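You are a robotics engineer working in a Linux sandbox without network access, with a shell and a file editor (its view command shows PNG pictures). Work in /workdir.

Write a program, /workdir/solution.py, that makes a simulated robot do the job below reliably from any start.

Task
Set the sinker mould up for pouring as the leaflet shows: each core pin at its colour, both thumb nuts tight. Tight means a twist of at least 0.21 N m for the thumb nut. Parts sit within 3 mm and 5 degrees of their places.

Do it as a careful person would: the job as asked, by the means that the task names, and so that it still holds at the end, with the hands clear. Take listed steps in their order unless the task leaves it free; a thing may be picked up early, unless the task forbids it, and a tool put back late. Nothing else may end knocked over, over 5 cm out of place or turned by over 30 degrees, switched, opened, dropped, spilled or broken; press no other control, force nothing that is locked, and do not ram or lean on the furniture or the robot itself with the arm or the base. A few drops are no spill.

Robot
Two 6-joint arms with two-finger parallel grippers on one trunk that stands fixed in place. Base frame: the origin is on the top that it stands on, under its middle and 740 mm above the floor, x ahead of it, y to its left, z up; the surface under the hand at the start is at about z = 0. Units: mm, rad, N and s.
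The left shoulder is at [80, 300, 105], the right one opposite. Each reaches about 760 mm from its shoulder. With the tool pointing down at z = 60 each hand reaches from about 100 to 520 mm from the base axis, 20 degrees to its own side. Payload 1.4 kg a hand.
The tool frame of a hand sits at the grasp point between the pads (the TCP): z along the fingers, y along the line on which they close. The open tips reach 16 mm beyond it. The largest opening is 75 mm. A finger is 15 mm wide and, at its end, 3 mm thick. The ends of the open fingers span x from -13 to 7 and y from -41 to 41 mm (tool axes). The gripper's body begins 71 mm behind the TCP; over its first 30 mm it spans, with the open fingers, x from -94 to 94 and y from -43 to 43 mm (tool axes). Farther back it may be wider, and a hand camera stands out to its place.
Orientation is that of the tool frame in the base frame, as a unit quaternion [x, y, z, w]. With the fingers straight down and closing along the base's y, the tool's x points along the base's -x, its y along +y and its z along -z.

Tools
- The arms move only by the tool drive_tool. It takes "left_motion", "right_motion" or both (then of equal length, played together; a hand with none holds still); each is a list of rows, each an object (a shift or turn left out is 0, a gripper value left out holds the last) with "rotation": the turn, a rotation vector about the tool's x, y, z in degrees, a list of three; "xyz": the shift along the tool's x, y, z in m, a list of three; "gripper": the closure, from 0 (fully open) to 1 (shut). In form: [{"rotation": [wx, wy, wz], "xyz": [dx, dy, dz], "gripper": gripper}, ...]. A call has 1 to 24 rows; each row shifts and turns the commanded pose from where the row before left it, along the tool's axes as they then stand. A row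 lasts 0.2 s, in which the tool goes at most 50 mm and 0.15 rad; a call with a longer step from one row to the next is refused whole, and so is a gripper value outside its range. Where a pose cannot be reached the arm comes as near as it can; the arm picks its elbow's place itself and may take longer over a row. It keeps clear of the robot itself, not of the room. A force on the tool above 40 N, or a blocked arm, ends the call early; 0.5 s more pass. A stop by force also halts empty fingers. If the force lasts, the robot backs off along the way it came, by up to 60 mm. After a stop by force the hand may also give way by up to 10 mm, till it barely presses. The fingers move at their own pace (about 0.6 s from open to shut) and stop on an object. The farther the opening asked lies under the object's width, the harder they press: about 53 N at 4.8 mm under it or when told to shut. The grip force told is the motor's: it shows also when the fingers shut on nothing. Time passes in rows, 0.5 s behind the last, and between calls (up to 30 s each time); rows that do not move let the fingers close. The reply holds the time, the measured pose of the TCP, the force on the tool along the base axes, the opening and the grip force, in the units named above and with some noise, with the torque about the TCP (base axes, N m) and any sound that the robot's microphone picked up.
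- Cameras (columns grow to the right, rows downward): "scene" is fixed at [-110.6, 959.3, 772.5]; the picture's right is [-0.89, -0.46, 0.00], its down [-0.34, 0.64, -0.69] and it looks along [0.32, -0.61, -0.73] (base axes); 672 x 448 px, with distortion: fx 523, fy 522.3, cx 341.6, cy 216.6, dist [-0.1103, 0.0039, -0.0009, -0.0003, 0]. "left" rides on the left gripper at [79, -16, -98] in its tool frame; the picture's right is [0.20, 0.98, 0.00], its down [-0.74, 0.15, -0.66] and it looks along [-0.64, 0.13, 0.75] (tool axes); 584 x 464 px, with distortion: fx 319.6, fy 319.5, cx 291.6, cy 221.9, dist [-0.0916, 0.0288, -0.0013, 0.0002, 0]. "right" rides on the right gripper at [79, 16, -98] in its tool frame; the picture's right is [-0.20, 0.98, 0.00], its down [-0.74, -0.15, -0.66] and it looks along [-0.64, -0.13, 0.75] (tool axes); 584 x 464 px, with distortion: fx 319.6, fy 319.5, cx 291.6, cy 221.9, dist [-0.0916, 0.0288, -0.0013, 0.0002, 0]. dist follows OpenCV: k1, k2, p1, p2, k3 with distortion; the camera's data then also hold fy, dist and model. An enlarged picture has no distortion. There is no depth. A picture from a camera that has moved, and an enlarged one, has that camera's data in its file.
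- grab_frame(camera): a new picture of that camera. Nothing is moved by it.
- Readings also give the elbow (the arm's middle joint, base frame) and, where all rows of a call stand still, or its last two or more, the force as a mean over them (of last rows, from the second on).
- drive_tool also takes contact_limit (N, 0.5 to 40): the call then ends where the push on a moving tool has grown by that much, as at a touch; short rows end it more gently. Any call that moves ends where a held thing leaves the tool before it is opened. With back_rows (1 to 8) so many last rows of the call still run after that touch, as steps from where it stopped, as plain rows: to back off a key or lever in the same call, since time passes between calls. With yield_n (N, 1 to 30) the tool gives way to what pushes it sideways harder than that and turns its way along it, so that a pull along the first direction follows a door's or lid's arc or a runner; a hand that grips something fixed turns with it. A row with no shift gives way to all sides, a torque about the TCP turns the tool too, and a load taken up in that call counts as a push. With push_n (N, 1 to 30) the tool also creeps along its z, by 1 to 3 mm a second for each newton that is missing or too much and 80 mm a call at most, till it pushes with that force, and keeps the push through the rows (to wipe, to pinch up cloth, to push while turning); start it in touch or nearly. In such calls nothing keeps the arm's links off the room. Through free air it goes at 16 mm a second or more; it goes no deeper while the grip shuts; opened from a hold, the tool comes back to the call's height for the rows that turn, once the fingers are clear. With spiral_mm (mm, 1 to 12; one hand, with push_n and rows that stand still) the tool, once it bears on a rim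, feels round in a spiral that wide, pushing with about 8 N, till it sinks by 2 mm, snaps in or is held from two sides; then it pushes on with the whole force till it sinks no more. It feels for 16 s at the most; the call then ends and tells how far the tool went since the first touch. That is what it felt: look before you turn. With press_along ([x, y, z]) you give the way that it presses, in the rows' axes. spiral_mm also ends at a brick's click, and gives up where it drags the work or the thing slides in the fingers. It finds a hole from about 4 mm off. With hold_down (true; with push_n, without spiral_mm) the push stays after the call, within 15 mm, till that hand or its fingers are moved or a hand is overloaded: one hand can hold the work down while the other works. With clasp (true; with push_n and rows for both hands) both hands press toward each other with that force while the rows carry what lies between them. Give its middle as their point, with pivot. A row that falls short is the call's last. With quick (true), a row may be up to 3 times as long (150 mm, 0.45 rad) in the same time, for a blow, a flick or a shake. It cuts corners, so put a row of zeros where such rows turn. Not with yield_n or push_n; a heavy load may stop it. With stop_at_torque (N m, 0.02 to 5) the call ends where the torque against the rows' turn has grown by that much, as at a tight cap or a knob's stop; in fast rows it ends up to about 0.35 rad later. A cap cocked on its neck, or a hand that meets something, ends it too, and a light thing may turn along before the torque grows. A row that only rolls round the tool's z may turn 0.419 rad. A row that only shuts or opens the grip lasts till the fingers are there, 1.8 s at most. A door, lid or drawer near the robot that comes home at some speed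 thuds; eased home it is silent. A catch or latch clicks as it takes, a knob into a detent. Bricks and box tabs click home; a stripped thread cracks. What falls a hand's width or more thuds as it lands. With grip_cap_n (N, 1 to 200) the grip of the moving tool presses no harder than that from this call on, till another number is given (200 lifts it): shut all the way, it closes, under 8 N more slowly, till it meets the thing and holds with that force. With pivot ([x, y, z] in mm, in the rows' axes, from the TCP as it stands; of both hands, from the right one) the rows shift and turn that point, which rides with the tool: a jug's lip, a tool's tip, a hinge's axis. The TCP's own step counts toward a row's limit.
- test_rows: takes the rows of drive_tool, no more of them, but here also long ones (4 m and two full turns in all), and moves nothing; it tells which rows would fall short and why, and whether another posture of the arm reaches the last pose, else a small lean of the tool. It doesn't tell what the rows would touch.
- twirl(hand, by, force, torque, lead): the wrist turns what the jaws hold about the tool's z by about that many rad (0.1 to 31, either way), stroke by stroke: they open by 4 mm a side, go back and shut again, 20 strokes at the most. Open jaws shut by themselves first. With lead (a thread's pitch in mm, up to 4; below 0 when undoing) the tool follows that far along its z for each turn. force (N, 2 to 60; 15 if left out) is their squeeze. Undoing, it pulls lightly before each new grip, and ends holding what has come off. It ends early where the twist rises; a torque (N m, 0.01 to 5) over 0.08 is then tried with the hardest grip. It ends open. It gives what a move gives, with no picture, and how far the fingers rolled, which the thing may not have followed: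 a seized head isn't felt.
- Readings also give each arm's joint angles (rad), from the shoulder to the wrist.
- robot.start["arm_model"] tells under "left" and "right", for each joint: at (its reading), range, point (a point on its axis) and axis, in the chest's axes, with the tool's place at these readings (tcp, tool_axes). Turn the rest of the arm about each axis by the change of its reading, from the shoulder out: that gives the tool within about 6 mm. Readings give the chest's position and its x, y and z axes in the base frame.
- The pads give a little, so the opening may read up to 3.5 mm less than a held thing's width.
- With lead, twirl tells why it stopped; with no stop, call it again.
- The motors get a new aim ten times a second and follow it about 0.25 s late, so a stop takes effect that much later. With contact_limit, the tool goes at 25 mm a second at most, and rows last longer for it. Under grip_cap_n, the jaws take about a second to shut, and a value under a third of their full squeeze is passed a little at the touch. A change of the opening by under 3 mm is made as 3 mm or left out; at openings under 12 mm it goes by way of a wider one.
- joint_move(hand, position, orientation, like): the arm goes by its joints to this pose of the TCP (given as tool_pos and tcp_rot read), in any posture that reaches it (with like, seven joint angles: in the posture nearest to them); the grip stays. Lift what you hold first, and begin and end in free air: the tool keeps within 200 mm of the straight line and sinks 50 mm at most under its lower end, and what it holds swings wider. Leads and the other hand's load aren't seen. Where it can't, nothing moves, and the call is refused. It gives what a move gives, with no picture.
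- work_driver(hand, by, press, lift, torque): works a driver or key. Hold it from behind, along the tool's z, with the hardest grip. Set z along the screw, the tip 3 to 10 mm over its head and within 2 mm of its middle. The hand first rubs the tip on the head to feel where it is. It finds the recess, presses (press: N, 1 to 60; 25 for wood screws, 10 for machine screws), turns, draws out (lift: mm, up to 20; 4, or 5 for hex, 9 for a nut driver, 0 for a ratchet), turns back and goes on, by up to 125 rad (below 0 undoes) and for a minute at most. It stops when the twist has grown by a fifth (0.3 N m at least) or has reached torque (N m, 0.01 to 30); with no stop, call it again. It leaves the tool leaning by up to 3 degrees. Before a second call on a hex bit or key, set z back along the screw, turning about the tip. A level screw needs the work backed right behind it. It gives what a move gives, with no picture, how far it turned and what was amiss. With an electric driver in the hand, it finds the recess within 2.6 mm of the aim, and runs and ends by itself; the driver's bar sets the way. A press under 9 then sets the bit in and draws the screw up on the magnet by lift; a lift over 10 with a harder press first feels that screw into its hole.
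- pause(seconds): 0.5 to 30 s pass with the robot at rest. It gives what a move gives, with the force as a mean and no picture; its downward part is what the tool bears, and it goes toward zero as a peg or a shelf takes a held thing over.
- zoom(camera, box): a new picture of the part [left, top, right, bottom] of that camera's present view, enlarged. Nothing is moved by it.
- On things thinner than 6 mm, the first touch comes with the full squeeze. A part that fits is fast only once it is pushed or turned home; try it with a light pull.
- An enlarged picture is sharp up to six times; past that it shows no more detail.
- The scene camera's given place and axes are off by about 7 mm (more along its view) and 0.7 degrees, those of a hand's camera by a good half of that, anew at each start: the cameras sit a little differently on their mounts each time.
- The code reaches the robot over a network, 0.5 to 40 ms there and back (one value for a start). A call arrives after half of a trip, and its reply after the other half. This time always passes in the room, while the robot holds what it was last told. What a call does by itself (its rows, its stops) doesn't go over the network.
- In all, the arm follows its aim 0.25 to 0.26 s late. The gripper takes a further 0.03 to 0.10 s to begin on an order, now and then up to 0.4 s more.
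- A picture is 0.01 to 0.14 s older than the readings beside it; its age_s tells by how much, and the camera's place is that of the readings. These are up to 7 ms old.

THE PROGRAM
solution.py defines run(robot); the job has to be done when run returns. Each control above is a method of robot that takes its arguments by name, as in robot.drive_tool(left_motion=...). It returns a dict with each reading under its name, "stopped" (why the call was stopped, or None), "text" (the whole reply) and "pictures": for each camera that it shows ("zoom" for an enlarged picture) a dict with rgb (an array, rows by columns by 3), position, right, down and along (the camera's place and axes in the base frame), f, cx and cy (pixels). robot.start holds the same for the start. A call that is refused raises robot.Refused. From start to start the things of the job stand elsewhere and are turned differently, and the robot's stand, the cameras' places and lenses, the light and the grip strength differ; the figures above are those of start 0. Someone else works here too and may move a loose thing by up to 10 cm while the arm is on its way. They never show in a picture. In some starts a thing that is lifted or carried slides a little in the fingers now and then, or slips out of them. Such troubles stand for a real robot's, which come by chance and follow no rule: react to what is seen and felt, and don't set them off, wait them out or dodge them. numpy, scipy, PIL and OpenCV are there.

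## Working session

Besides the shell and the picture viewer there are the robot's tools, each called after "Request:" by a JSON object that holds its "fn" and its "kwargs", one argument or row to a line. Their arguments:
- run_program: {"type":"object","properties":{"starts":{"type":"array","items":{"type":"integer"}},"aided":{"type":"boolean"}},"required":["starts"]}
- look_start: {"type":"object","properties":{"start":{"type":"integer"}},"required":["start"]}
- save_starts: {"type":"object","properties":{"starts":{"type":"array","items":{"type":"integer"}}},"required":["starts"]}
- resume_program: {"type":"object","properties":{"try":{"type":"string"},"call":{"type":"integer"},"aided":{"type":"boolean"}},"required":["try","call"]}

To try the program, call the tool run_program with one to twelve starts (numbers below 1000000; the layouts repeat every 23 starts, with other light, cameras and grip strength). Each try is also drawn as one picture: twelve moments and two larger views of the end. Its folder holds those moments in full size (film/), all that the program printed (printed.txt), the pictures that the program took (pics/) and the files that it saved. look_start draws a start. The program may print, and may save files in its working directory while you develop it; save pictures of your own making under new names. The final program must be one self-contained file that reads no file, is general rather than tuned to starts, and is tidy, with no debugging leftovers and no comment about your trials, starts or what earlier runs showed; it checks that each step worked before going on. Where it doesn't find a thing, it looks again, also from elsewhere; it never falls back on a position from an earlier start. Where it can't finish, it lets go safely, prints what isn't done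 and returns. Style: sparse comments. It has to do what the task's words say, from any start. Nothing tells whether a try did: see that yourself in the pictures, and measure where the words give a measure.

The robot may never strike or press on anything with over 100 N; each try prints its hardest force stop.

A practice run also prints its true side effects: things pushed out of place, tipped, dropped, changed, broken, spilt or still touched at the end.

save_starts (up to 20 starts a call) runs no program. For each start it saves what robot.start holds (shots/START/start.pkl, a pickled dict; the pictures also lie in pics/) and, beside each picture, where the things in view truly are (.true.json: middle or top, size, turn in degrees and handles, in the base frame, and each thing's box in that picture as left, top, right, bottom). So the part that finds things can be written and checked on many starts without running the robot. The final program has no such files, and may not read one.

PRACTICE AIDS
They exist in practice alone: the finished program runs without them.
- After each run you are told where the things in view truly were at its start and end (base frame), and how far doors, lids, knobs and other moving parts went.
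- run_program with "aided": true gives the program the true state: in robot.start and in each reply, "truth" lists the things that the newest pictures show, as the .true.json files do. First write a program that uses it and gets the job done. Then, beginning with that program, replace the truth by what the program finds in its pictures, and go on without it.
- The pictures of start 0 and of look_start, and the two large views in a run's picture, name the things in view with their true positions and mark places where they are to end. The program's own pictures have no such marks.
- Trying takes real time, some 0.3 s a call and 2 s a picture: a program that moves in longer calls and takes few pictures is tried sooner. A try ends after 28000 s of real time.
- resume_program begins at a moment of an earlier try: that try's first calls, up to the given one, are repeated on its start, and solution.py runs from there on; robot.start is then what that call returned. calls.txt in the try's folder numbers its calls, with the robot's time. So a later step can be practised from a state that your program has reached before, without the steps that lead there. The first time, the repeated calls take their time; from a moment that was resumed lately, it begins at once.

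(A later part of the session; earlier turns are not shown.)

```bash
cd /workdir; cat src/00_geom.py src/10_shapes.py
```

```text
"""Sets the sinker mould up: dowels, core pins, top half, spacers, thumb nuts.

Lengths are in mm, angles in rad; poses are 4 x 4 matrices in the base frame.
"""
from contextlib import suppress
from copy import copy
from dataclasses import dataclass
from functools import cache
from itertools import islice, permutations, product

import cv2
import numpy as np
from scipy import ndimage
from scipy.spatial.transform import Rotation


class Trouble(Exception):
    """A step did not work."""


# ---------------------------------------------------------------- geometry

def rot(v):
    return cv2.Rodrigues(np.array(v, float))[0]


def rotvec(R):
    return Rotation.from_matrix(R).as_rotvec()


def rx(a):
    return rot((a, 0, 0))


def ry(a):
    return rot((0, a, 0))


def rz(a):
    return rot((0, 0, a))


def pose(R=None, p=(0, 0, 0)):
    T = np.eye(4)
    if R is not None:
        T[:3, :3] = R
    T[:3, 3] = p
    return T


def shift(x, y, z):
    return pose(None, (x, y, z))


def inv(T):
    return pose(T[:3, :3].T, -T[:3, :3].T @ T[:3, 3])


def apply(T, points):
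    return np.asarray(points, float) @ T[:3, :3].T + T[:3, 3]


def nudge(d):
    return pose(rot(d[3:]), d[:3])


def moved(T, d):
    """T shifted and turned about its own origin, along the base axes."""
    return pose(rot(d[3:]) @ T[:3, :3], T[:3, 3] + d[:3])


def between(A, B):
    """The d for which moved(A, d) is B."""
    return np.r_[B[:3, 3] - A[:3, 3], rotvec(B[:3, :3] @ A[:3, :3].T)]


def norm(v):
    return np.linalg.norm(v, axis=-1)


def unit(v):
    return v / np.maximum(norm(v), 1e-9)[..., None]


def angle(a, b):
    return float(np.arccos(np.clip(unit(a) @ unit(b), -1, 1)))


def heading(v):
    return float(np.arctan2(v[1], v[0]))


def lying(axis, centre):
    """A pose with z along the axis and y level."""
    z = unit(np.array(axis, float))
    y = unit(np.cross(UP, z))
    return pose(np.column_stack([np.cross(y, z), y, z]), centre)


UP = np.array([0., 0., 1.])
DOWN = np.diag([-1., 1., -1.])
SIDES = {'left': 1, 'right': -1}
JOINT_LOW = np.array([-2.583, -1.535, 0.035, -1.535, 0.035, -2.059])
JOINT_HIGH = np.array([3.019, 2.059, 3.054, 1.535, 3.106, 2.059])
UPPER_ARM, FOREARM, WRIST, HAND = 264., (-60., 0., 245.), 74.1, (44., 0., 166.2)
OPEN = 75.
TIP = 15.5


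def links(side, q):
    """The frames of the six links and the tool, from the foot of the arm."""
    steps = [pose(rz(-side * q[0]), (0, 0, 105)), pose(ry(q[1]), (20, 0, 0)),
             pose(ry(q[2]), (0, 0, UPPER_ARM)), pose(ry(q[3]), FOREARM),
             pose(rx(side * (np.pi / 2 - q[4])), (0, 0, WRIST)), pose(rz(-side * q[5])),
             shift(*HAND)]
    for i in range(1, 7):
        steps[i] = steps[i - 1] @ steps[i]
    return steps


def solve_joints(side, T):
    """Joint angles, elbow up, for a tool pose seen from the foot of the arm; or None."""
    wrist = T[:3, 3] - T[:3, :3] @ HAND - (0, 0, 105)
    swing = heading(wrist)
    R = rz(-swing) @ T[:3, :3]
    lean = -np.arcsin(np.clip(R[1, 2], -1, 1))
    pitch = np.arctan2(R[0, 2], R[2, 2]) % (2 * np.pi)
    roll = heading((rx(-lean) @ ry(-pitch) @ R)[:, 0])
    out = norm(wrist[:2]) - 20 - WRIST * np.sin(pitch)
    up = wrist[2] - WRIST * np.cos(pitch)
    a, b = UPPER_ARM, norm(FOREARM)
    cos_bend = (out * out + up * up - a * a - b * b) / (2 * a * b)
    if abs(cos_bend) > 0.97:
        return None
    bend = np.arccos(cos_bend)
    shoulder = np.arctan2(out, up) - np.arctan2(b * np.sin(bend), a + b * cos_bend)
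    elbow = bend - np.arctan2(FOREARM[0], FOREARM[2])
    return np.array([-side * swing, shoulder, elbow, pitch - shoulder - elbow,
                     np.pi / 2 - side * lean, -side * roll])


# ---------------------------------------------------------------- shapes
# A shape gives, for an eye in its own frame, rows of (point, direction) on the edges it shows.
# The mould's frame: on the table under the block, x from 10 g to 30 g, y away from the marks.

HOLES = [(-54., 13.), (54., 13.)]
STUDS = [(-72., -6.), (72., -6.)]
GROOVES = [-33., 0., 33.]
PARTING, STUD_TOP = 26., 69.
COLOURS = ('red', 'yellow', 'blue')


def line(a, b, n):
    a, b = np.array(a, float), np.array(b, float)
    along = (np.arange(n)[:, None] + 1) / (n + 1)
    return np.hstack([a + along * (b - a), np.tile(unit(b - a), (n, 1))])


def ring(r, z, n, at=(0, 0)):
    a = np.arange(n) * 2 * np.pi / n
    c, s = np.cos(a), np.sin(a)
    return np.column_stack([at[0] + r * c, at[1] + r * s, z + 0 * a, -s, c, 0 * a])


def frame(x0, x1, y0, y1, z, gap):
    corners = np.array([(x0, y0, z), (x1, y0, z), (x1, y1, z), (x0, y1, z), (x0, y0, z)])
    return np.vstack([line(a, b, max(2, int(norm(b - a) / gap)))
                      for a, b in zip(corners, corners[1:])])


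def faces_eye(E, eye):
    return (eye[0] - E[:, 0]) * E[:, 4] > (eye[1] - E[:, 1]) * E[:, 3]


def flanks(r, z0, z1, n, eye, at=(0, 0)):
    to_eye = eye[:2] - at
    half = np.arccos(min(1., r / max(norm(to_eye), 1e-6)))
    spots = [at + r * np.array([np.cos(a), np.sin(a)])
             for a in (heading(to_eye) - half, heading(to_eye) + half)]
    return np.vstack([line((*p, z0), (*p, z1), n) for p in spots])


def slab(outline, z_low, eye):
    """The silhouette of an upright prism, from the outline of its top."""
    E = outline.copy()
    E[faces_eye(E, eye), 2] = z_low
    return E


def not_behind(E, eye, boxes):
    ray = eye - E[:, :3] + 1e-9
    shown = np.ones(len(E), bool)
    for low, high in boxes:
        a, b = (np.add(low, 0.4) - E[:, :3]) / ray, (np.add(high, -0.4) - E[:, :3]) / ray
        enter, leave = np.minimum(a, b).max(1), np.maximum(a, b).min(1)
        shown &= (leave < enter) | (leave < 0)
    return E[shown]


def turned(profile, rims, bore=0., n=36):
    """The shape of a round part, from its (radius, z) profile and the corners that show."""
    r, z = np.array(profile, float).T
    rings = [ring(r[i], z[i], n) for i in rims] + ([ring(bore, z[-1], n)] if bore else [])
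    walls = [i for i in range(len(r) - 1) if r[i] == r[i + 1]]
    steps = np.array([0.4, 1, 2, 4, 7, 11, 16])[:, None, None]

    def shape(eye):
        E = np.vstack(rings + [flanks(r[i], z[i], z[i + 1], int((z[i + 1] - z[i]) ** 0.75), eye)
                               for i in walls])
        way = E[:, :3] + steps * unit(eye - E[:, :3])
        inside = norm(way[..., :2]) < np.interp(way[..., 2], z, r, 0, 0) - 0.03
        return E[~inside.any(0)]
    return shape


PLATE = frame(-99.8, 99.8, -74.8, 34.9, 7.1, 5)
MARKS = np.vstack([frame(x - 9.05, x + 9.05, -73.45, -65.35, 8.35, 2.6) for x in GROOVES])
BOLTS = np.vstack([ring(5.25, 12.8, 10, (x, -60)) for x in (-88, 88)])
RAIL = frame(-49.8, 49.8, -55.9, -40.3, 18.7, 7)
BLOCK = np.vstack([frame(-86, 86, -27.05, 27.05, PARTING, 4)]
                  + [ring(5.15, PARTING, 16, at) for at in HOLES])
TOP_RIM = frame(-86, 86, -27, 27, 8, 4)
TOP_FACE = np.vstack([TOP_RIM] + [ring(5.5, 8, 20, at) for at in HOLES]
                     + [ring(4.8, 8, 20, at) for at in STUDS]
                     + [ring(7., 8, 14, (x, 0)) for x in GROOVES])
PIN_BOARD = frame(-109.7, 109.7, -56.7, 56.7, 7.5, 6)
RACKS = np.vstack([frame(60, 96, -44, 44, 20, 5)] + [ring(5.5, 20, 30, (78, y)) for y in (-22, 22)]
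                  + [frame(-22.5, -12.5, y - 12.5, y + 12.5, 13, 4) for y in (-44, 0, 44)])
PEG_BOARD = frame(-112.2, 112.2, -39.7, 39.7, 9.5, 5)


def stud_edges(at, z_low, eye):
    crown = ring(3.9, STUD_TOP - 1, 20, at)
    return np.vstack([flanks(3.9, z_low, STUD_TOP - 2, 10, eye, at), crown[~faces_eye(crown, eye)]])


def open_mould(eye):
    E = [slab(PLATE, 1.1, eye), MARKS, BOLTS, RAIL, BLOCK] + [stud_edges(s, 28, eye) for s in STUDS]
    return not_behind(np.vstack(E), eye, [((-86, -27, 8), (86, 27, 26)),
                                          ((-49, -55, 8), (49, -41, 18.5))])


def shut_mould(eye):
    E = [slab(PLATE, 1.1, eye), MARKS, BOLTS, TOP_FACE + (0, 0, 34, 0, 0, 0)]
    E += [stud_edges(s, 44, eye) for s in STUDS]
    return not_behind(np.vstack(E), eye, [((-86, -27, 8), (86, 27, 42))]
                      + [((x - 7, -63, 19), (x + 7, -27, 33)) for x in GROOVES])


def pin_board(eye):
    return np.vstack([slab(PIN_BOARD, 0.5, eye), RACKS])


def peg_board(eye):
    """The board of the float kit beside the mould, with its stem, belly and antenna."""
    return np.vstack([slab(PEG_BOARD, 0.5, eye), flanks(2.5, 45, 160, 18, eye, (-82, 0)),
                      ring(22.7, 58, 24, (-2, 0)), flanks(5, 12, 55, 8, eye, (78, 0))])


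def solid(x0, x1, y0, y1, z0, z1, corner=0.):
    """An upright box with rounded corners: centre, half sizes, corner radius."""
    low, high = np.array([x0, y0, z0], float), np.array([x1, y1, z1], float)
    return np.r_[(low + high) / 2, (high - low) / 2, corner]


def post(r, z0, z1, at=(0, 0)):
    return solid(at[0] - r, at[0] + r, at[1] - r, at[1] + r, z0, z1, r)


@dataclass
class Kind:
    shape: object
    solids: list
    count: int = 1
    outline: np.ndarray = None  # edges of its top face
    skin: np.ndarray = None     # points that show its colour
    tint: str = None
    plain: float = 0.45         # the least score of a sighting that counts
    rest: float = 0.            # height of its origin over what it rests on
    width: float = 0.           # between the fingers
    hold: float = 0.            # where along its z it is pinched
    bite: float = 0.            # how far the fingertips reach past that point
    weight: float = 0.
    entry: float = 0.           # how high over its place it meets the mould


KINDS = {
    'mould': Kind(open_mould,
                  [solid(-100, 100, -75, 35, 0, 8), solid(-86, 86, -27, 27, 0, PARTING),
                   solid(-50, 50, -56, -40, 0, 19.5)] + [post(4, 0, STUD_TOP, at) for at in STUDS]
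                  + [post(6, 0, 13, (x, -60)) for x in (-88, 88)],
                  outline=np.vstack([PLATE, MARKS]), skin=RAIL[:, :3], tint='grey'),
    'pin board': Kind(pin_board,
                      [solid(-110, 110, -57, 57, 0, 8), solid(60, 96, -44, 44, 0, 20)]
                      + [solid(-23, -12, y - 13, y + 13, 0, 13) for y in (-44, 0, 44)],
                      outline=PIN_BOARD, skin=frame(-90, 90, -40, 40, 8, 15)[:, :3], tint='dark wood',
                      plain=0.6),
    'peg board': Kind(peg_board,
                      [solid(-113, 113, -40, 40, 0, 10), solid(-100, -64, -18, 18, 0, 34),
                       post(12, 0, 165, (-82, 0)), post(26, 0, 60, (-2, 0)), post(10, 0, 68, (78, 0))],
                      outline=PEG_BOARD, skin=frame(-100, 100, -30, 30, 10, 15)[:, :3], tint='dark wood',
                      plain=0.6),
    'stand': Kind(None, [solid(24, 96, y - 100, y + 100, 0, 4) for y in (-300, 300)]
                  + [post(36, 0, 140, (60, y)) for y in (-300, 300)] + [post(51, 0, 45)]),
    'top': Kind(lambda eye: TOP_FACE, [solid(-86, 86, -27, 27, -8, 8)], outline=TOP_FACE,
                skin=frame(-80, 80, -22, 22, 8, 15)[:, :3], tint='grey', plain=0.6,
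                rest=8, width=54, bite=-1, weight=3.8, entry=43),
    'dowel': Kind(turned([(3.8, -14), (5, -12.8), (5, 12.8), (3.8, 14)], (0, 1, 2, 3), n=24),
                  [post(5, -14, 14)], 2, ring(4.6, 13.5, 24), ring(2, 14, 6)[:, :3], 'grey',
                  rest=14, width=10, hold=9, bite=5, entry=14),
    'spacer': Kind(turned([(9.2, -5), (10, -4.2), (10, 4.2), (9.2, 5)], (1, 2), bore=4.5),
                   [post(10, -5, 5)], 2, np.vstack([ring(9.8, 5, 36), ring(4.5, 5, 20)]),
                   ring(7, 5, 12)[:, :3], 'grey', rest=5, width=20, bite=2.5, entry=27),
    'nut': Kind(turned([(9, -7.5), (9.01, -2.51), (15.1, -2.5), (15.1, 6.7), (14.4, 7.5)],
                       (0, 2, 3), bore=4.3),
                [post(15.5, -7.5, 7.5)], 2, np.vstack([ring(15, 7.5, 40), ring(4.3, 7.5, 24)]),
                ring(9, 7.5, 12)[:, :3], 'yellow', rest=7.5, width=30.5, hold=2.5, bite=6, entry=17),
}
KINDS.update({colour: Kind(
    turned([(5.2, -17), (6.5, -15), (6.5, 15), (5.2, 17), (1.5, 17.01), (1.5, 76.5)],
           (0, 3), n=30),
    [post(6.5, -17, 17), post(1.8, 17, 77)], skin=line((0, 0, -14), (0, 0, 14), 7)[:, :3],
    tint=colour, rest=6.5, width=13, bite=4, entry=3) for colour in COLOURS})
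BOARDS = ('peg board', 'pin board')
ROUND = ('dowel', 'spacer', 'nut')
PARTS = ('dowel', *COLOURS, 'top', 'spacer', 'nut')


@dataclass(eq=False)
class Thing:
    name: str
    T: np.ndarray
    score: float = 0.
    cov: np.ndarray = None
    placed: bool = False
    misses: int = 0

    @property
    def kind(self):
        return KINDS[self.name]

    @property
    def at(self):
        return self.T[:3, 3]

    @property
    def upright(self):
        return abs(self.T[2, 2]) > 0.8


def hull(box):
    """Points that span a solid."""
    if box[6]:
        return np.vstack([ring(box[6], box[2] + z, 12, box[:2])[:, :3] for z in (-box[5], box[5])])
    return box[:3] + box[3:6] * list(product((-1, 1), repeat=3))


def beads(a, b, n, r):
    return np.column_stack([np.linspace(a, b, n), np.full(n, r)])


def carry(T, balls):
    return np.column_stack([apply(T, balls[:, :3]), balls[:, 3]])


def balls_of(kind):
    """Balls (centre, radius) that roughly fill a kind of thing."""
    balls = []
    for box in kind.solids:
        r = box[3:6].min()
        ticks = [np.linspace(r - half, half - r, int(np.ceil((half - r) / 6)) + 1) for half in box[3:6]]
        balls += [(*box[:3] + p, r) for p in product(*ticks) if not box[6] or norm(p[:2]) < box[6] - r + 0.1]
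    return np.array(balls)


# A finger, from its tip back: z, the x of its slanted edge, thickness.
FINGER = np.array([(TIP, -4, 3), (-14, -30, 7), (-35, -50, 14), (-47, -70, 19), (-55, -95, 22),
                   (-75, -95, 22)])


def finger_slice(z, side, width, n=2):
    back, thick = (np.interp(-z, -FINGER[:, 0], FINGER[:, i]) for i in (1, 2))
    return [(x, side * (width / 2 + y), z) for x in np.linspace(back, 7, n) for y in (0, thick)]


def hand_bodies(width, own_view):
    """Convex bodies that make up the hand, in the tool frame."""
    bodies = [finger_slice(a, side, width) + finger_slice(b, side, width)
              for a, b in zip(FINGER[:, 0], FINGER[1:, 0]) for side in (-1, 1)]
    bodies.append(hull(solid(-96, 10, -48, 48, -103, -71)))
    return bodies if own_view else bodies + [hull(solid(-80, 110, -40, 40, -190, -90))]


@cache
def hand_balls(width):
    balls = [(*p, r) for back, n, r in ((0, 4, 0), (4, 3, 0), (9, 3, 0), (15, 4, 1), (23, 5, 2),
                                        (33, 6, 3), (45, 6, 4), (58, 6, 5), (68, 7, 6), (83, 4, 6))
             for side in (-1, 1) for p in finger_slice(TIP - back, side, width, n)]
    balls += [(x, y, -85, 16) for x in (-80, -44, -5) for y in (-32, 0, 32)]
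    balls += [(-44, 0, z, 36) for z in (-115, -145, -175)] + [(x, 0, -124, 16) for x in (10, 35, 60)]
    return np.array(balls + [(88, y, -111, 18) for y in (-18, 18)], float)


ROUGH_HAND = np.array([(0, 0, -15, 35), (-45, 0, -75, 62), (-44, 0, -150, 42), (30, 0, -115, 35),
                       (85, 0, -111, 36)], float)
LINK_BALLS = {1: beads((0, 0, 0), (0, 0, UPPER_ARM), 8, 44),
              2: np.vstack([(0, 0, 0, 48), (-40, 0, 20, 48), beads((-60, 0, 40), FOREARM, 7, 38)]),
              3: np.array([(-25, 0, 30, 36), (-58, 0, WRIST, 40)], float)}
POLE = np.vstack([(0, 0, 50, 45), beads((-5, 0, 85), (-140, 0, 510), 16, 26)])
FOLDED = np.array([0, -0.45, 1.6, 1.4, np.pi / 2, 0])


def arm_balls(frames):
    return np.vstack([carry(frames[link], balls) for link, balls in LINK_BALLS.items()])
```

```bash
cd /workdir; cat src/20_vision.py
```

```text
# ---------------------------------------------------------------- pictures

OPPONENT = np.array([[.58, 1.1, .6], [.58, -1.1, .6], [.58, 0, -1.2]], np.float32)


def camera_pose(picture):
    axes = np.column_stack([picture['right'], picture['down'], picture['along']])
    return pose(Rotation.from_matrix(axes).as_matrix(), picture['position'])


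def sample(image, uv):
    uv = np.clip(uv, -9999, 9999).astype(np.float32)
    if uv.ndim == 2:
        return sample(image, uv[None])[0]
    return cv2.remap(image, uv, None, cv2.INTER_LINEAR, borderMode=cv2.BORDER_REPLICATE)


def shades(rgb):
    """Log redness, blueness and brightness."""
    r, g, b = np.moveaxis(np.log(np.asarray(rgb, np.float32) + 8), -1, 0)
    return np.stack([r - g, b - (r + g) / 2, (r + g + b) / 3], -1)


def has_tint(shade, tint):
    """Tests shades that are taken relative to the table's wood."""
    red, blue, bright = np.moveaxis(shade, -1, 0)
    return {'red': (red > 0.42) & (blue > -0.3),
            'yellow': (blue < -0.25) & (red > -0.22) & (red < 0.3),
            'blue': (blue > 0.8) & (red < -0.4),
            'grey': (blue > 0.13) & (red < 0.02),
            'brown': (blue < 0.13) & (blue > -0.25) & (red > -0.12) & (red < 0.35),
            'dark wood': (abs(blue) < 0.2) & (red > 0.02) & (red < 0.35) & (bright < -0.08),
            'wood': (abs(blue) < 0.13) & (abs(red) < 0.1)}[tint]


def edge_field(image, mask, blur):
    """Edge directions as doubled angles, of length near 1 on clear edges."""
    image = cv2.GaussianBlur(image, (0, 0), blur)
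    gx, gy = cv2.Sobel(image, -1, 1, 0, scale=0.125), cv2.Sobel(image, -1, 0, 1, scale=0.125)
    xx, yy, xy = (np.einsum('ijk,ijk->ij', a, b) for a, b in ((gx, gx), (gy, gy), (gx, gy)))
    floor = 9 * np.median((xx + yy)[mask]) + 1 / blur ** 2 if mask.any() else 1.
    return (np.dstack([xx - yy, 2 * xy]) * (mask / (xx + yy + floor))[..., None]).astype(np.float32)


def doubled(n):
    return np.column_stack([n[:, 0] ** 2 - n[:, 1] ** 2, 2 * n[:, 0] * n[:, 1]])


class View:
    """A picture, with the pose of its camera and a mask of what the robot leaves open."""

    def __init__(self, picture, T, camera='scene', q=None):
        self.rgb, self.T, self.camera, self.q = picture['rgb'], T, camera, q
        self.size = np.array(self.rgb.shape[1::-1])
        self.f = np.array([picture['f'], picture.get('fy', picture['f'])])
        self.centre = np.array([picture['cx'], picture['cy']])
        self.dist = np.array(picture.get('dist', np.zeros(5)), float)
        self.wood = np.zeros(3)
        self.open = np.ones(self.rgb.shape[:2], np.uint8)
        self.image = cv2.GaussianBlur(self.rgb.astype(np.float32), (0, 0), 0.7) @ OPPONENT
        self.grain = float(np.median(norm(self.image[::3, 2:] - self.image[::3, :-2]))) / 2

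    @property
    def eye(self):
        return self.T[:3, 3]

    def project(self, points):
        P = (np.asarray(points, float) - self.eye) @ self.T[:3, :3]
        depth = np.maximum(P[..., 2], 1.)
        x, y = P[..., 0] / depth, P[..., 1] / depth
        k1, k2, p1, p2, k3 = self.dist
        r = np.minimum(x * x + y * y, 2.)
        gain = 1 + r * (k1 + r * (k2 + r * k3)) + np.clip(2 * (p1 * y + p2 * x), -0.01, 0.01)
        return np.stack([x * gain + p2 * r, y * gain + p1 * r], -1) * self.f + self.centre

    def ray(self, uv):
        K = np.array([[self.f[0], 0, self.centre[0]], [0, self.f[1], self.centre[1]], [0, 0, 1]])
        flat = cv2.undistortPoints(np.array(uv, float).reshape(1, 1, 2), K, self.dist)
        return self.T[:3, :3] @ unit(np.append(flat, 1))

    def at_height(self, uv, z):
        ray = self.ray(uv)
        return self.eye + ray * (z - self.eye[2]) / min(ray[2], -0.02)

    def scale(self, points):
        """Pixels to the mm at these points."""
        return self.f[0] / np.maximum((points - self.eye) @ self.T[:3, 2], 1.)

    def shows(self, uv, border=3):
        shown = np.all((uv > border) & (uv < self.size - 1 - border), -1)
        u, v = uv[shown].astype(int).T
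        shown[shown] = self.open[v, u] > 0
        return shown

    def steep(self, points):
        return unit(self.eye - points)[..., 2] > 0.42

    def sees(self, points):
        return self.shows(self.project(points), 12) & self.steep(points)

    def copy(self):
        twin = copy(self)
        twin.open = self.open.copy()
        return twin

    def paint(self, mask, points, margin, value):
        """Fills in the convex body that these points span."""
        points = points[(points - self.eye) @ self.T[:3, 2] > 10]
        if len(points) > 1:
            outline = cv2.convexHull(np.clip(self.project(points), -2e4, 2e4).astype(np.int32))
            cv2.fillConvexPoly(mask, outline, value)
            rim = int(2 * margin * np.median(self.scale(points)))
            cv2.polylines(mask, [outline], True, value, int(np.clip(rim, 1, 600)))

    def hide(self, points, margin):
        self.paint(self.open, points, margin, 0)

    def shade_map(self):
        return shades(cv2.GaussianBlur(self.rgb, (0, 0), 1.2)) - self.wood.astype(np.float32)

    def shade(self, points):
        uv = self.project(points)
        shown = self.shows(uv)
        return shades(np.median(sample(self.rgb, uv[shown] if shown.any() else uv), 0)) - self.wood

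    def blobs(self, tint, z, smallest, largest):
        """Centre and long axis, at height z, of each patch of that tint and area."""
        mask = has_tint(self.shade_map(), tint)
        n, labels, stats, centres = cv2.connectedComponentsWithStats(mask * self.open)
        for i in range(1, n):
            if stats[i, 4] < 12:
                continue
            centre = self.at_height(centres[i], z)
            if smallest < stats[i, 4] / self.scale(centre) ** 2 < largest:
                spread = np.cov(np.nonzero(labels == i)[::-1])
                yield centre, self.at_height(centres[i] + np.linalg.eigh(spread)[1][:, 1], z) - centre

    def trace(self, shape, T):
        """Points on the edges of a shape, with their pixels and the normals there."""
        E = shape(apply(inv(T), self.eye))
        uv = self.project(apply(T, E[:, :3]))
        along = unit(self.project(apply(T, E[:, :3] + 0.1 * E[:, 3:])) - uv)
        return E[:, :3], uv, along[:, ::-1] * (1, -1)

    def edges_near(self, uv, normal, reach):
        """Offsets and strengths (0 to 1) of the edges that cross each normal."""
        steps = np.arange(-np.ceil(reach) - 2, np.ceil(reach) + 2.1, 0.5)
        spots = uv[:, None] + steps[:, None] * normal[:, None]
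        along = (normal[:, ::-1] * (1, -1))[:, None]
        profile = sum(sample(self.image, spots + k * along) for k in (-1.6, 0, 1.6)) / 3
        slope = norm(profile[:, 4:] - profile[:, :-4]) / 2
        a, b, c = slope[:, :-2], slope[:, 1:-1], slope[:, 2:]
        peak = (b >= a) & (b > c)
        offset = steps[3:-3] + peak * 0.25 * (a - c) / np.minimum(a - 2 * b + c, -1e-6)
        return offset, peak * b * b / (b * b + (1.6 * self.grain + 0.6) ** 2)


def fit(view, shape, T, expected, doubt, reach):
    """Draws a shape onto the picture's edges. Gives its pose, a score and its covariance."""
    prior = np.linalg.inv(doubt)
    scale = view.scale(T[:3, 3])
    sharp = max(0.6, 0.13 * scale)
    for span in np.geomspace(max(reach, 3 * sharp), 3 * sharp, 3):
        points, uv, normal = view.trace(shape, T)
        shown = view.shows(uv)
        if shown.sum() < 12:
            return expected, 0., doubt
        points, uv, normal = points[shown], uv[shown], normal[shown]
        offsets, strengths = view.edges_near(uv, normal, span)
        P = apply(T, points)
        slide = np.column_stack([((view.project(P + d) - uv) * normal).sum(1) * 100
                                 for d in np.eye(3) * 0.01])
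        J = np.hstack([slide, np.cross(P - T[:3, 3], slide)])
        rows = np.arange(len(uv))
        for width in np.geomspace(span / 1.5, span / 3, 3):
            gaps = offsets - ((view.project(apply(T, points)) - uv) * normal).sum(1)[:, None]
            weights = strengths * np.exp(-0.5 * (gaps / width) ** 2)
            best = weights.argmax(1)
            weighted = J.T * weights[rows, best] / sharp ** 2
            cov = np.linalg.inv(weighted @ J + prior)
            T = moved(T, cov @ (weighted @ gaps[rows, best] - prior @ between(expected, T)))
    return T, weights[rows, best].sum() / max(len(rows), 0.4 * len(shown)), cov


def spread(level, height, tilt, turn):
    return np.diag(np.square([level, level, height, tilt, tilt, turn]))


def locate(view, name, T, doubt, reach, turns=(0.,), shape=None):
    """Finds a thing within reach of the pose T."""
    shape = shape or KINDS[name].shape
    scale = view.scale(T[:3, 3])
    step = max(1., reach * scale / 22, 0.3 * scale)
    field = edge_field(view.image, view.open > 0, max(1., 0.6 * step))
    ticks = np.arange(0, reach * scale + step, step)
    shifts = np.array(list(product(np.r_[-ticks[:0:-1], ticks], repeat=2)), np.float32)
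    middle = view.project(T[:3, 3])
    guesses = []
    for turn in turns:
        guess = moved(T, (0, 0, 0, 0, 0, turn))
        _, uv, normal = view.trace(shape, guess)
        spots = np.clip(uv, -9999, 9999).astype(np.float32)[:, None] + shifts
        match = np.einsum('ijk,ik->j', cv2.remap(field, spots, None, cv2.INTER_NEAREST),
                          doubled(normal))
        for _ in range(3):
            i = match.argmax()
            swing = rot(np.cross(view.ray(middle), view.ray(middle + shifts[i])))
            guesses.append((match[i], pose(swing, view.eye - swing @ view.eye) @ guess))
            match[norm(shifts - shifts[i]) < 2.5 * step] = -np.inf
    guesses.sort(key=lambda g: -g[0])
    fits = [Thing(name, *fit(view, shape, g, T, doubt, 3 * step)) for _, g in guesses[:5]]
    return max(fits, key=lambda thing: thing.score)


def outlines(view, name, area, cell, turns, least):
    """Poses at which the top face of a kind of thing matches the picture, best first."""
    kind = KINDS[name]
    z = kind.rest + kind.outline[:, 2].mean()
    shown = area[view.shows(view.project(area + z * UP), 0)]
    if len(shown) < 4:
        return []
    low, high = shown.min(0) - 30, shown.max(0) + 30
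    x, y = np.meshgrid(np.arange(low[0], high[0], cell), np.arange(low[1], high[1], cell))
    uv = view.project(np.dstack([x, y, z + 0 * x]))
    smooth = cv2.GaussianBlur(view.image, (0, 0), max(0.3, 0.4 * cell * np.median(view.scale(shown))))
    field = edge_field(sample(smooth, uv), view.shows(uv), 1.)
    half = int(norm(kind.outline[:, :2]).max() / cell) + 2
    scores = []
    for turn in turns:
        u, v, _ = np.round(kind.outline[:, :3] @ rz(turn).T / cell + half).astype(int).T
        kernel = np.zeros((2 * half + 1, 2 * half + 1, 2), np.float32)
        np.add.at(kernel, (v, u), -doubled(kind.outline[:, 3:] @ rz(turn).T) / len(u))
        scores.append(sum(cv2.filter2D(field[..., i], -1, kernel[..., i],
                                       borderType=cv2.BORDER_CONSTANT) for i in (0, 1)))
    best, which = np.max(scores, 0), np.argmax(scores, 0)
    peaks = np.argwhere((best > least) & (best == ndimage.maximum_filter(best, 9)))
    return [pose(rz(turns[which[i, j]]), (x[i, j], y[i, j], kind.rest))
            for i, j in sorted(peaks, key=lambda p: -best[p[0], p[1]])[:150]]


def looks_right(view, name, T):
    kind = KINDS[name]
    on_side = name == 'dowel' and abs(T[2, 2]) < 0.5
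    skin = line((-5, 0, -12), (-5, 0, 12), 6)[:, :3] if on_side else kind.skin
    return bool(has_tint(view.shade(apply(T, skin)), kind.tint))


def on_table(view, name, T):
    """Whether wood shows round a thing, unlike round the drawings on a leaflet."""
    reach = KINDS[name].solids[0][3:6].max() + 15
    uv = view.project(ring(reach, 0, 40, T[:2, 3])[:, :3])
    wood = has_tint(shades(sample(view.rgb, uv)) - view.wood, 'brown')[view.shows(uv)]
    return wood.sum() > 0.3 * len(wood)


def find_large(view, name, area):
    """The best match for a board, the mould or its top half; or None."""
    whole = 2 * np.pi if name == 'mould' else np.pi
    guesses = [T for T in outlines(view, name, area, 3., np.arange(0, whole, 0.05), 0.15)
               if looks_right(view, name, T) and on_table(view, name, T)][:7]
    if name != 'mould':
        guesses += [T @ pose(rz(np.pi)) for T in guesses]
    found = [locate(view, name, T, spread(20, 3, 0.015, 0.1), 8, (-0.03, 0, 0.03)) for T in guesses]
    return max(found, key=lambda thing: thing.score, default=None)


def find_small(view, area):
    """Dowels, core pins, spacers and nuts."""
    found = []
    for name in ROUND:
        found += [locate(view, name, T, spread(10, 0.5, 0.01, 0.01), 2)
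                  for T in outlines(view, name, area, 0.8, [0.], 0.35)[:12] if looks_right(view, name, T)]
    for colour in COLOURS:
        for centre, axis in view.blobs(colour, 6.5, 150, 900):
            found += [locate(view, colour, lying(way * unit(axis) + slope * UP, centre),
                             spread(10, 1, 0.04, 0.3), 5, np.arange(-0.4, 0.41, 0.04))
                      for way in (-1, 1) for slope in (0, 0.14)]
    for centre, axis in view.blobs('grey', 8, 50, 450):
        found.append(locate(view, 'dowel', lying(axis, centre - 3 * UP), spread(10, 0.5, 0.01, 0.3),
                            8, np.arange(-0.6, 0.61, 0.12)))
    return [thing for thing in found if looks_right(view, thing.name, thing.T)]
```

```bash
cd /workdir; cat src/30_arms.py src/40_world.py
```

```text
# ---------------------------------------------------------------- arms

PLAY = np.radians([0.15, 0.35, 0.35, 0.25, 0.2, 0.2])  # by how much friction lets a joint trail
STIFFNESS = np.array([80e3, 80e3, 80e3, 10e3, 10e3, 10e3])


def twists(axes, origins, point):
    return np.hstack([np.cross(axes, point - origins), axes]).T


def freedoms(T, point):
    """How a point shifts and turns as the frame that carries it is nudged."""
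    R = T[:3, :3]
    return np.hstack([np.vstack([R, 0 * R]), twists(R.T, T[:3, 3], point)])


def rows_between(A, B):
    d = between(A, B)
    return max(norm(d[:3]) / 49, norm(d[3:]) / 0.147)


def densified(path, step):
    legs = [np.linspace(a, b, int(abs(b - a).max() / step) + 2)[1:] for a, b in zip(path, path[1:])]
    return np.vstack([path[0], *legs])


class Arm:
    """An arm, with the errors of its joint readings, of its foot and of its camera's mount."""

    def __init__(self, robot, name):
        self.robot, self.name, self.side = robot, name, SIDES[name]
        self.foot = shift(60, 300 * self.side, 0)
        self.error = np.zeros(18)
        self.read(robot.start)
        told = inv(self.nominal(self.q)) @ camera_pose(robot.start['pictures'][name])
        self.mount = pose(told[:3, :3], (78.56, -16.3 * self.side, -97.8))
        self.aim, self.sag = self.q, np.zeros(6)
        self.drift = np.inf  # rows since the commanded pose was last set outright
        self.load = self.hold = None

    def nominal(self, q):
        return self.foot @ links(self.side, q)[-1]

    def frames(self, q):
        return self.foot @ nudge(self.error[6:12]) @ np.array(links(self.side, q + self.error[:6]))

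    def tool(self, q=None):
        return self.frames(self.q if q is None else q)[-1]

    def camera(self, q=None):
        return self.tool(q) @ self.mount @ nudge(self.error[12:])

    def jacobian(self, q, point):
        F = self.frames(q)[:6]
        signs = np.array([-self.side, 1, 1, 1, -self.side, -self.side])[:, None]
        return twists(signs * F[range(6), :3, (2, 1, 1, 1, 0, 2)], F[:, :3, 3], point)

    def joints(self, T):
        q = solve_joints(self.side, inv(self.foot @ nudge(self.error[6:12])) @ T)
        if q is not None:
            q = q - self.error[:6]
            if np.all(q > JOINT_LOW + 0.04) and np.all(q < JOINT_HIGH - 0.04):
                return q
        return None

    def read(self, reply):
        """Takes the readings; the tool's pose refines the coarser joint angles."""
        def get(key):
            return np.array(reply[f'{self.name}_{key}'], float)
        q = np.delete(get('joint angles'), 2)
        told = pose(Rotation.from_quat(get('tcp_rot')).as_matrix(), get('tool_pos'))
        J = self.jacobian(q, self.tool(q)[:3, 3])
        weighted = J.T * np.repeat([1e-4, 1], 3)
        self.q = q + np.linalg.solve(weighted @ J + np.eye(6), weighted @ between(self.nominal(q), told))
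        self.width = float(get('gripper_width'))

    def call(self, control, **options):
        """Runs a control that may leave the commanded pose anywhere near the measured one."""
        reply = getattr(self.robot, control)(**options)
        self.read(reply)
        self.aim, self.drift = self.q, np.inf
        return reply

    def lead(self, q, press=0.):
        """How far the aim has to lie from q to bear the load and press down with that force."""
        T = self.tool(q) @ self.hold if self.load else self.tool(q)
        lift = (self.load.kind.weight if self.load else 0) - press
        return self.sag + lift * self.jacobian(q, T[:3, 3])[2] / STIFFNESS

    def jump(self, q):
        """Goes by the joints, which sets the commanded pose outright."""
        self.sag = np.zeros(6)
        aim = np.clip(q + self.lead(q), JOINT_LOW + 0.01, JOINT_HIGH - 0.01)
        T = self.nominal(aim)
        reply = self.call('joint_move', hand=self.name, position=T[:3, 3].tolist(),
                          orientation=Rotation.from_matrix(T[:3, :3]).as_quat().tolist(),
                          like=np.insert(aim, 2, 0).tolist())
        if reply['stopped']:
            raise Trouble(reply['stopped'])
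        self.aim, self.drift = aim, 0

    def drive(self, aims, width=None, **options):
        aims = np.clip(aims, JOINT_LOW, JOINT_HIGH)
        poses = [self.nominal(self.aim)]
        for a, b in zip([self.aim, *aims], aims):
            n = int(rows_between(poses[-1], self.nominal(b)) * 1.05) + 1
            poses += [self.nominal(q) for q in np.linspace(a, b, n + 1)[1:]]
        rows = [{'xyz': (S[:3, 3] / 1000).tolist(), 'rotation': np.degrees(rotvec(S[:3, :3])).tolist()}
                for S in (inv(A) @ B for A, B in zip(poses, poses[1:]))]
        if width is not None:
            rows[0]['gripper'] = float(np.clip(1 - width / OPEN, 0, 1))
        drift = self.drift + len(rows)
        for i in range(0, len(rows), 24):
            reply = self.call('drive_tool', **{self.name + '_motion': rows[i:i + 24]}, **options)
            if reply['stopped']:
                raise Trouble(reply['stopped'])
        self.aim, self.drift = aims[-1], drift

    def grip(self, width, **options):
        self.drive([self.aim] * 2, width, **options)

    def eased(self, path, pace):
        """Aims that ease along a path of joint angles, each joint led by its friction."""
        dense = densified([self.q, *path], 0.03)
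        tools = [self.nominal(q) for q in dense]
        way = np.cumsum([0] + [rows_between(A, B) + 1e-6 for A, B in zip(tools, tools[1:])])
        n = int(way[-1] / pace) + 3
        steps = np.minimum(np.minimum(np.arange(n), np.arange(n)[::-1]) + 1, 3)
        marks = np.cumsum([0, *steps]) / steps.sum() * way[-1]
        stations = np.column_stack([np.interp(marks, way, angles) for angles in dense.T])
        aims, ahead = [], np.zeros(6)
        for last, q in zip(stations, stations[1:]):
            ahead = np.clip(ahead + 2 * (q - last), -PLAY, PLAY)
            aims.append(q + ahead + self.lead(q))
        return aims

    def rocked(self, q, point, size, press=0.):
        """Aims that rock the hand about a point, less and less, to shake the joints' friction off."""
        J = self.jacobian(q, apply(self.tool(q), point))
        axis = size * self.frames(q)[0][:3, :3] @ (0.8, 1, 0.3)
        swing = np.clip(np.linalg.lstsq(J, np.r_[0, 0, 0, axis], rcond=None)[0], -2 * size, 2 * size)
        return [q + self.lead(q, press) + swing * (-1) ** i * share
                for i, share in enumerate(np.r_[np.linspace(1, 0.1, 11), 0])]

    def follow(self, path, pace=0.7, width=None):
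        aims = self.eased(path, pace)
        self.drive(aims + aims[-1:] * 2, width)

    def line_to(self, T):
        start = self.tool()
        d = between(start, T)
        path = [self.joints(moved(start, d * s)) for s in np.linspace(0, 1, int(norm(d[:3]) / 12) + 2)[1:]]
        if path[-1] is None:
            raise Trouble('out of reach')
        return [q for q in path if q is not None]

    def glide(self, T, point, pace=0.2, rock=0.025, press=0.):
        """Goes straight to T; gives by how much that point of the hand misses its place."""
        path = self.line_to(T)
        self.drive(self.eased(path, pace) + self.rocked(path[-1], point, rock, press))
        return apply(self.tool(), point) - apply(T, point)

    def settle(self, T, point, within):
        """Glides to T in free air, and learns how far the joints rest from their aim."""
        for _ in range(3):
            miss = self.glide(T, point)
            self.sag = np.clip(self.sag + 0.75 * (self.joints(T) - self.q), -0.03, 0.03)
            if norm(miss * (1, 1, 0.5)) < within:
                break
        return miss


# ---------------------------------------------------------------- calibration

ARM_DOUBT = np.r_[np.radians([1.5, 0.8, 0.8, 2, 2, 2]), np.repeat([3, 0.009, 4, 0.006], 3)]
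DOUBT = np.r_[ARM_DOUBT, ARM_DOUBT, np.repeat([10, 0.012], 3), 1e3, 1e3, 10]
BACKLASH = 0.0015


class Rig:
    """Fits the errors of arms and cameras, and the mould's place, to all sightings of the mould."""

    def __init__(self, robot):
        self.arms = {name: Arm(robot, name) for name in SIDES}
        self.scene = camera_pose(robot.start['pictures']['scene'])
        self.errors = np.zeros(len(DOUBT))
        self.share = {'left': slice(0, 18), 'right': slice(18, 36), 'scene': slice(36, 42)}
        for name, arm in self.arms.items():
            arm.error = self.errors[self.share[name]]
        self.cov = np.diag(DOUBT ** 2)
        self.sightings, self.first = [], None

    def camera(self, name, q):
        return self.arms[name].camera(q) if name in SIDES else self.scene @ nudge(self.errors[36:42])

    @property
    def mould(self):
        x, y, turn = self.errors[42:]
        return moved(self.first, np.array([x, y, 0, 0, 0, turn]))

    def influence(self, name, q, point):
        """How the errors displace a thing seen at that point, and the noise on top of that."""
        H = np.zeros((6, len(DOUBT)))
        lens = freedoms(self.camera(name, q), point)
        noise = spread(0.15, 0.15, 0.001, 0.001)
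        if name in SIDES:
            J = self.arms[name].jacobian(q, point)
            lens = np.hstack([J, freedoms(self.arms[name].foot, point), lens])
            noise = noise + J @ J.T * BACKLASH ** 2
        H[:, self.share[name]] = lens
        if self.first is not None:
            H[:, 42:] = -freedoms(shift(*self.mould[:3, 3]), point)[:, (0, 1, 5)]
        return H, noise

    def count(self, name):
        return sum(sighting[0] == name for sighting in self.sightings)

    def doubt(self, name, q, point):
        H, noise = self.influence(name, q, point)
        return H @ self.cov @ H.T + noise

    def sight(self, view, seen):
        if self.first is None:
            self.first = pose(rz(heading(seen.T[:, 0])), seen.at * (1, 1, 0))
        self.sightings.append((view.camera, view.q, inv(view.T) @ seen.T, 2 * seen.cov))
        for turn in range(3):
            information, pull = np.diag(DOUBT ** -2), self.errors / DOUBT ** 2
            for name, q, relative, cov in self.sightings:
                T = self.camera(name, q) @ relative
                H, noise = self.influence(name, q, T[:3, 3])
                miss, weight = between(self.mould, T), np.linalg.inv(cov + noise)
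                if turn:
                    weight /= 1 + miss @ weight @ miss / 30
                information += H.T @ weight @ H
                pull += H.T @ weight @ miss
            self.cov = np.linalg.inv(information)
            self.errors -= self.cov @ pull


# ---------------------------------------------------------------- room to move

CELL = 10.
GRID = np.dstack(np.meshgrid(np.arange(-250, 761, CELL), np.arange(-950, 951, CELL), 0., indexing='ij'))
LEVELS = (0, 10, 20, 30, 45, 60, 80, 100, 130, 160, 200, 240, 300)
UNSEEN = 500.
SLACKS = (0, 1, 12)  # how far the map is taken to overstate things, as other ways run out


class World:
    """The known things, and a map of how high anything else may stand."""

    def __init__(self):
        self.things = [Thing('stand', np.eye(4), placed=True)]
        x, y = GRID[..., 0], GRID[..., 1]
        self.height = np.where((x > 0) & (x < 640) & (abs(y) < 400),
                               np.clip(2 * (x - 425), 170, 280), UNSEEN)
        self.bare = np.zeros(x.shape, bool)
        self.surveyed = False
        self.fields = {}

    def named(self, *names):
        return [thing for thing in self.things if thing.name in names]

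    def loose(self, name):
        return sorted((t for t in self.named(name) if not t.placed), key=lambda t: -t.score)

    def levels(self, spot, thing=None):
        """The heights of what a thing at that spot might rest on."""
        return [0.] + [t.at[2] + box[2] + box[5] for t in self.named('mould', 'top', *BOARDS) if t is not thing
                       for box in t.kind.solids if np.all(abs(apply(inv(t.T), spot) - box[:3])[:2] < box[3:5] + 10)]

    def carve(self, view):
        """Lowers the map to the rays that end on wood or on a known thing."""
        shade = view.shade_map()
        free = cv2.medianBlur(has_tint(shade, 'brown').astype(np.uint8), 3)
        for thing in self.things:
            for box in thing.kind.solids:
                view.paint(free, np.minimum(apply(thing.T, hull(box)), (np.inf, np.inf, 70)), 8, 1)
        room = cv2.distanceTransform(np.pad(free[1:-1, 1:-1], 1), cv2.DIST_L2, 3)
        # The fixed camera may see in under a leaning leaflet.
        trusted = (GRID[..., 0] < 420) | (view.camera != 'scene')
        for z in LEVELS:
            points = GRID + z * UP
            clear = sample(room, view.project(points)) > 6 * view.scale(points)
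            self.height[clear & trusted & view.steep(points) & (self.height > z)] = z
        uv = view.project(GRID)
        self.bare |= view.shows(uv) & view.steep(GRID) & has_tint(sample(shade, uv), 'wood')
        self.fields = {}

    def heights(self, bold):
        """The map with the leaflets leaning back; if bold, with all else sloping like them."""
        x, clear = GRID[..., 0], self.height == 0
        foot = ndimage.minimum_filter1d(np.where(clear, x, 415).max(0), 5)
        slope = np.where((x > foot) & clear.any(0), 2 * (x - foot), UNSEEN)
        if bold:
            slope = np.minimum(slope, 2 * ndimage.distance_transform_edt(~clear, CELL)) - 15
        heights = np.where(x < 640, np.minimum(self.height, slope), self.height)
        if not self.surveyed and not self.named('peg board'):
            # The map cannot show anything as thin as the stem on that board.
            for mould in self.named('mould'):
                heights = np.maximum(heights, 165 * (norm(GRID - mould.at) > 240))
        return heights

    def gaps_to_map(self, balls, slack):
        bold = slack > 0
        if bold not in self.fields:
            above = (np.arange(UNSEEN // CELL + 4) + 0.5) * CELL > self.heights(bold)[..., None]
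            self.fields[bold] = ndimage.distance_transform_edt(above, CELL)
        cells = (balls[:, :3] - GRID[0, 0] - UP * CELL / 2) / CELL
        gaps = ndimage.map_coordinates(self.fields[bold], cells.T, order=1, mode='nearest')
        return gaps - balls[:, 3] + slack


class Room:
    """Measures how far an arm and its load keep from everything else."""

    def __init__(self, world, arm, other, skip=(), slack=0.):
        self.world, self.arm, self.slack = world, arm, slack
        boxes = [(shift(*-box[:3]) @ inv(thing.T), box) for thing in world.things
                 if thing not in skip and thing is not arm.load for box in thing.kind.solids]
        self.frames, self.boxes = (np.array(column) for column in zip(*boxes))
        frames = other.frames(other.q)
        self.balls = np.vstack([POLE, arm_balls(frames), carry(frames[-1], ROUGH_HAND)])

    def gaps(self, balls, which=slice(None)):
        frames, boxes = self.frames[which], self.boxes[which, None]
        local = balls[:, :3] @ frames[:, :3, :3].transpose(0, 2, 1) + frames[:, None, :3, 3]
        out = abs(local) - boxes[..., 3:6]
        flat = out[..., :2] + boxes[..., 6:]
        side = norm(np.maximum(flat, 0)) + np.minimum(flat.max(-1), 0) - boxes[..., 6]
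        return (np.hypot(np.maximum(side, 0), np.maximum(out[..., 2], 0))
                + np.minimum(np.maximum(side, out[..., 2]), 0) - balls[:, 3])

    def around(self, balls):
        """The least gap between these balls and anything that stands on the table."""
        middle = balls[:, :3].mean(0)
        bound = np.array([[*middle, (norm(balls[:, :3] - middle) + balls[:, 3]).max()]])
        near = self.gaps(bound)[:, 0] < 40
        return min(self.gaps(balls, near).min(initial=40), self.world.gaps_to_map(balls, self.slack).min())

    def at(self, q, width, load=None):
        frames = self.arm.frames(q)
        hand = hand_balls(round(width))
        hand = carry(frames[-1], hand if load is None else np.vstack([hand, load]))
        limbs = arm_balls(frames)
        rough = np.vstack([limbs, carry(frames[-1], ROUGH_HAND)])
        return min(self.around(hand), self.around(limbs[-4:]), (hand[:, 2] - hand[:, 3]).min() * 2,
                   ball_gap(rough[2:], self.balls) + 15, ball_gap(hand, limbs[:8]) + 10)


def ball_gap(a, b):
    return (norm(a[:, None, :3] - b[:, :3]) - a[:, 3:] - b[:, 3]).min()


def raised(arm, q, height):
    """A like posture with the TCP at that height, leaning outward where the wrist must."""
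    q = q.copy()
    for _ in range(30):
        tcp = arm.tool(q)[:3, 3]
        if tcp[2] > height - 1:
            break
        J = arm.jacobian(q, tcp)[:, 1:4] * np.repeat([0.3, 1, 40], [2, 1, 3])[:, None]
        J[:, 2] *= q[3] < JOINT_HIGH[3] - 0.06
        q[1:4] += np.linalg.solve(J.T @ J + 200 * np.eye(3), J[2] * min(height - tcp[2], 20))
        q = np.clip(q, JOINT_LOW + 0.04, JOINT_HIGH - 0.04)
    return q


def route(room, goal, width, margin):
    """A path of joint angles to the goal, as low as keeps the margin; or None."""
    arm = room.arm
    load = carry(arm.hold, balls_of(arm.load.kind)) if arm.load else None
    ends = [(arm.tool(q)[:3, 3], min(room.at(q, width, load) - 2, margin)) for q in (arm.q, goal)]

    def shortfall(q):
        tcp = arm.tool(q)[:3, 3]
        return min(margin, *(gap + 0.1 * norm(tcp - end) for end, gap in ends)) - room.at(q, width, load)

    paths = [[raised(arm, arm.q, z), raised(arm, goal, z), goal] for z in (0, 110, 150, 200, 260, 330)]
    folded = [np.r_[q[0], FOLDED[1:]] for q in (arm.q, goal)]
    paths += [[a, *via, b, goal] for a, b, _ in (paths[0], paths[4])
              for via in ([np.mean(folded, 0)], folded[:1], folded[1:], folded)]
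    best, least = None, 0.6 * margin
    for path in paths:
        worst = max(map(shortfall, densified([arm.q, *path], 0.05)))
        if worst <= 0:
            return path
        if worst < least:
            best, least = path, worst
    return best
```

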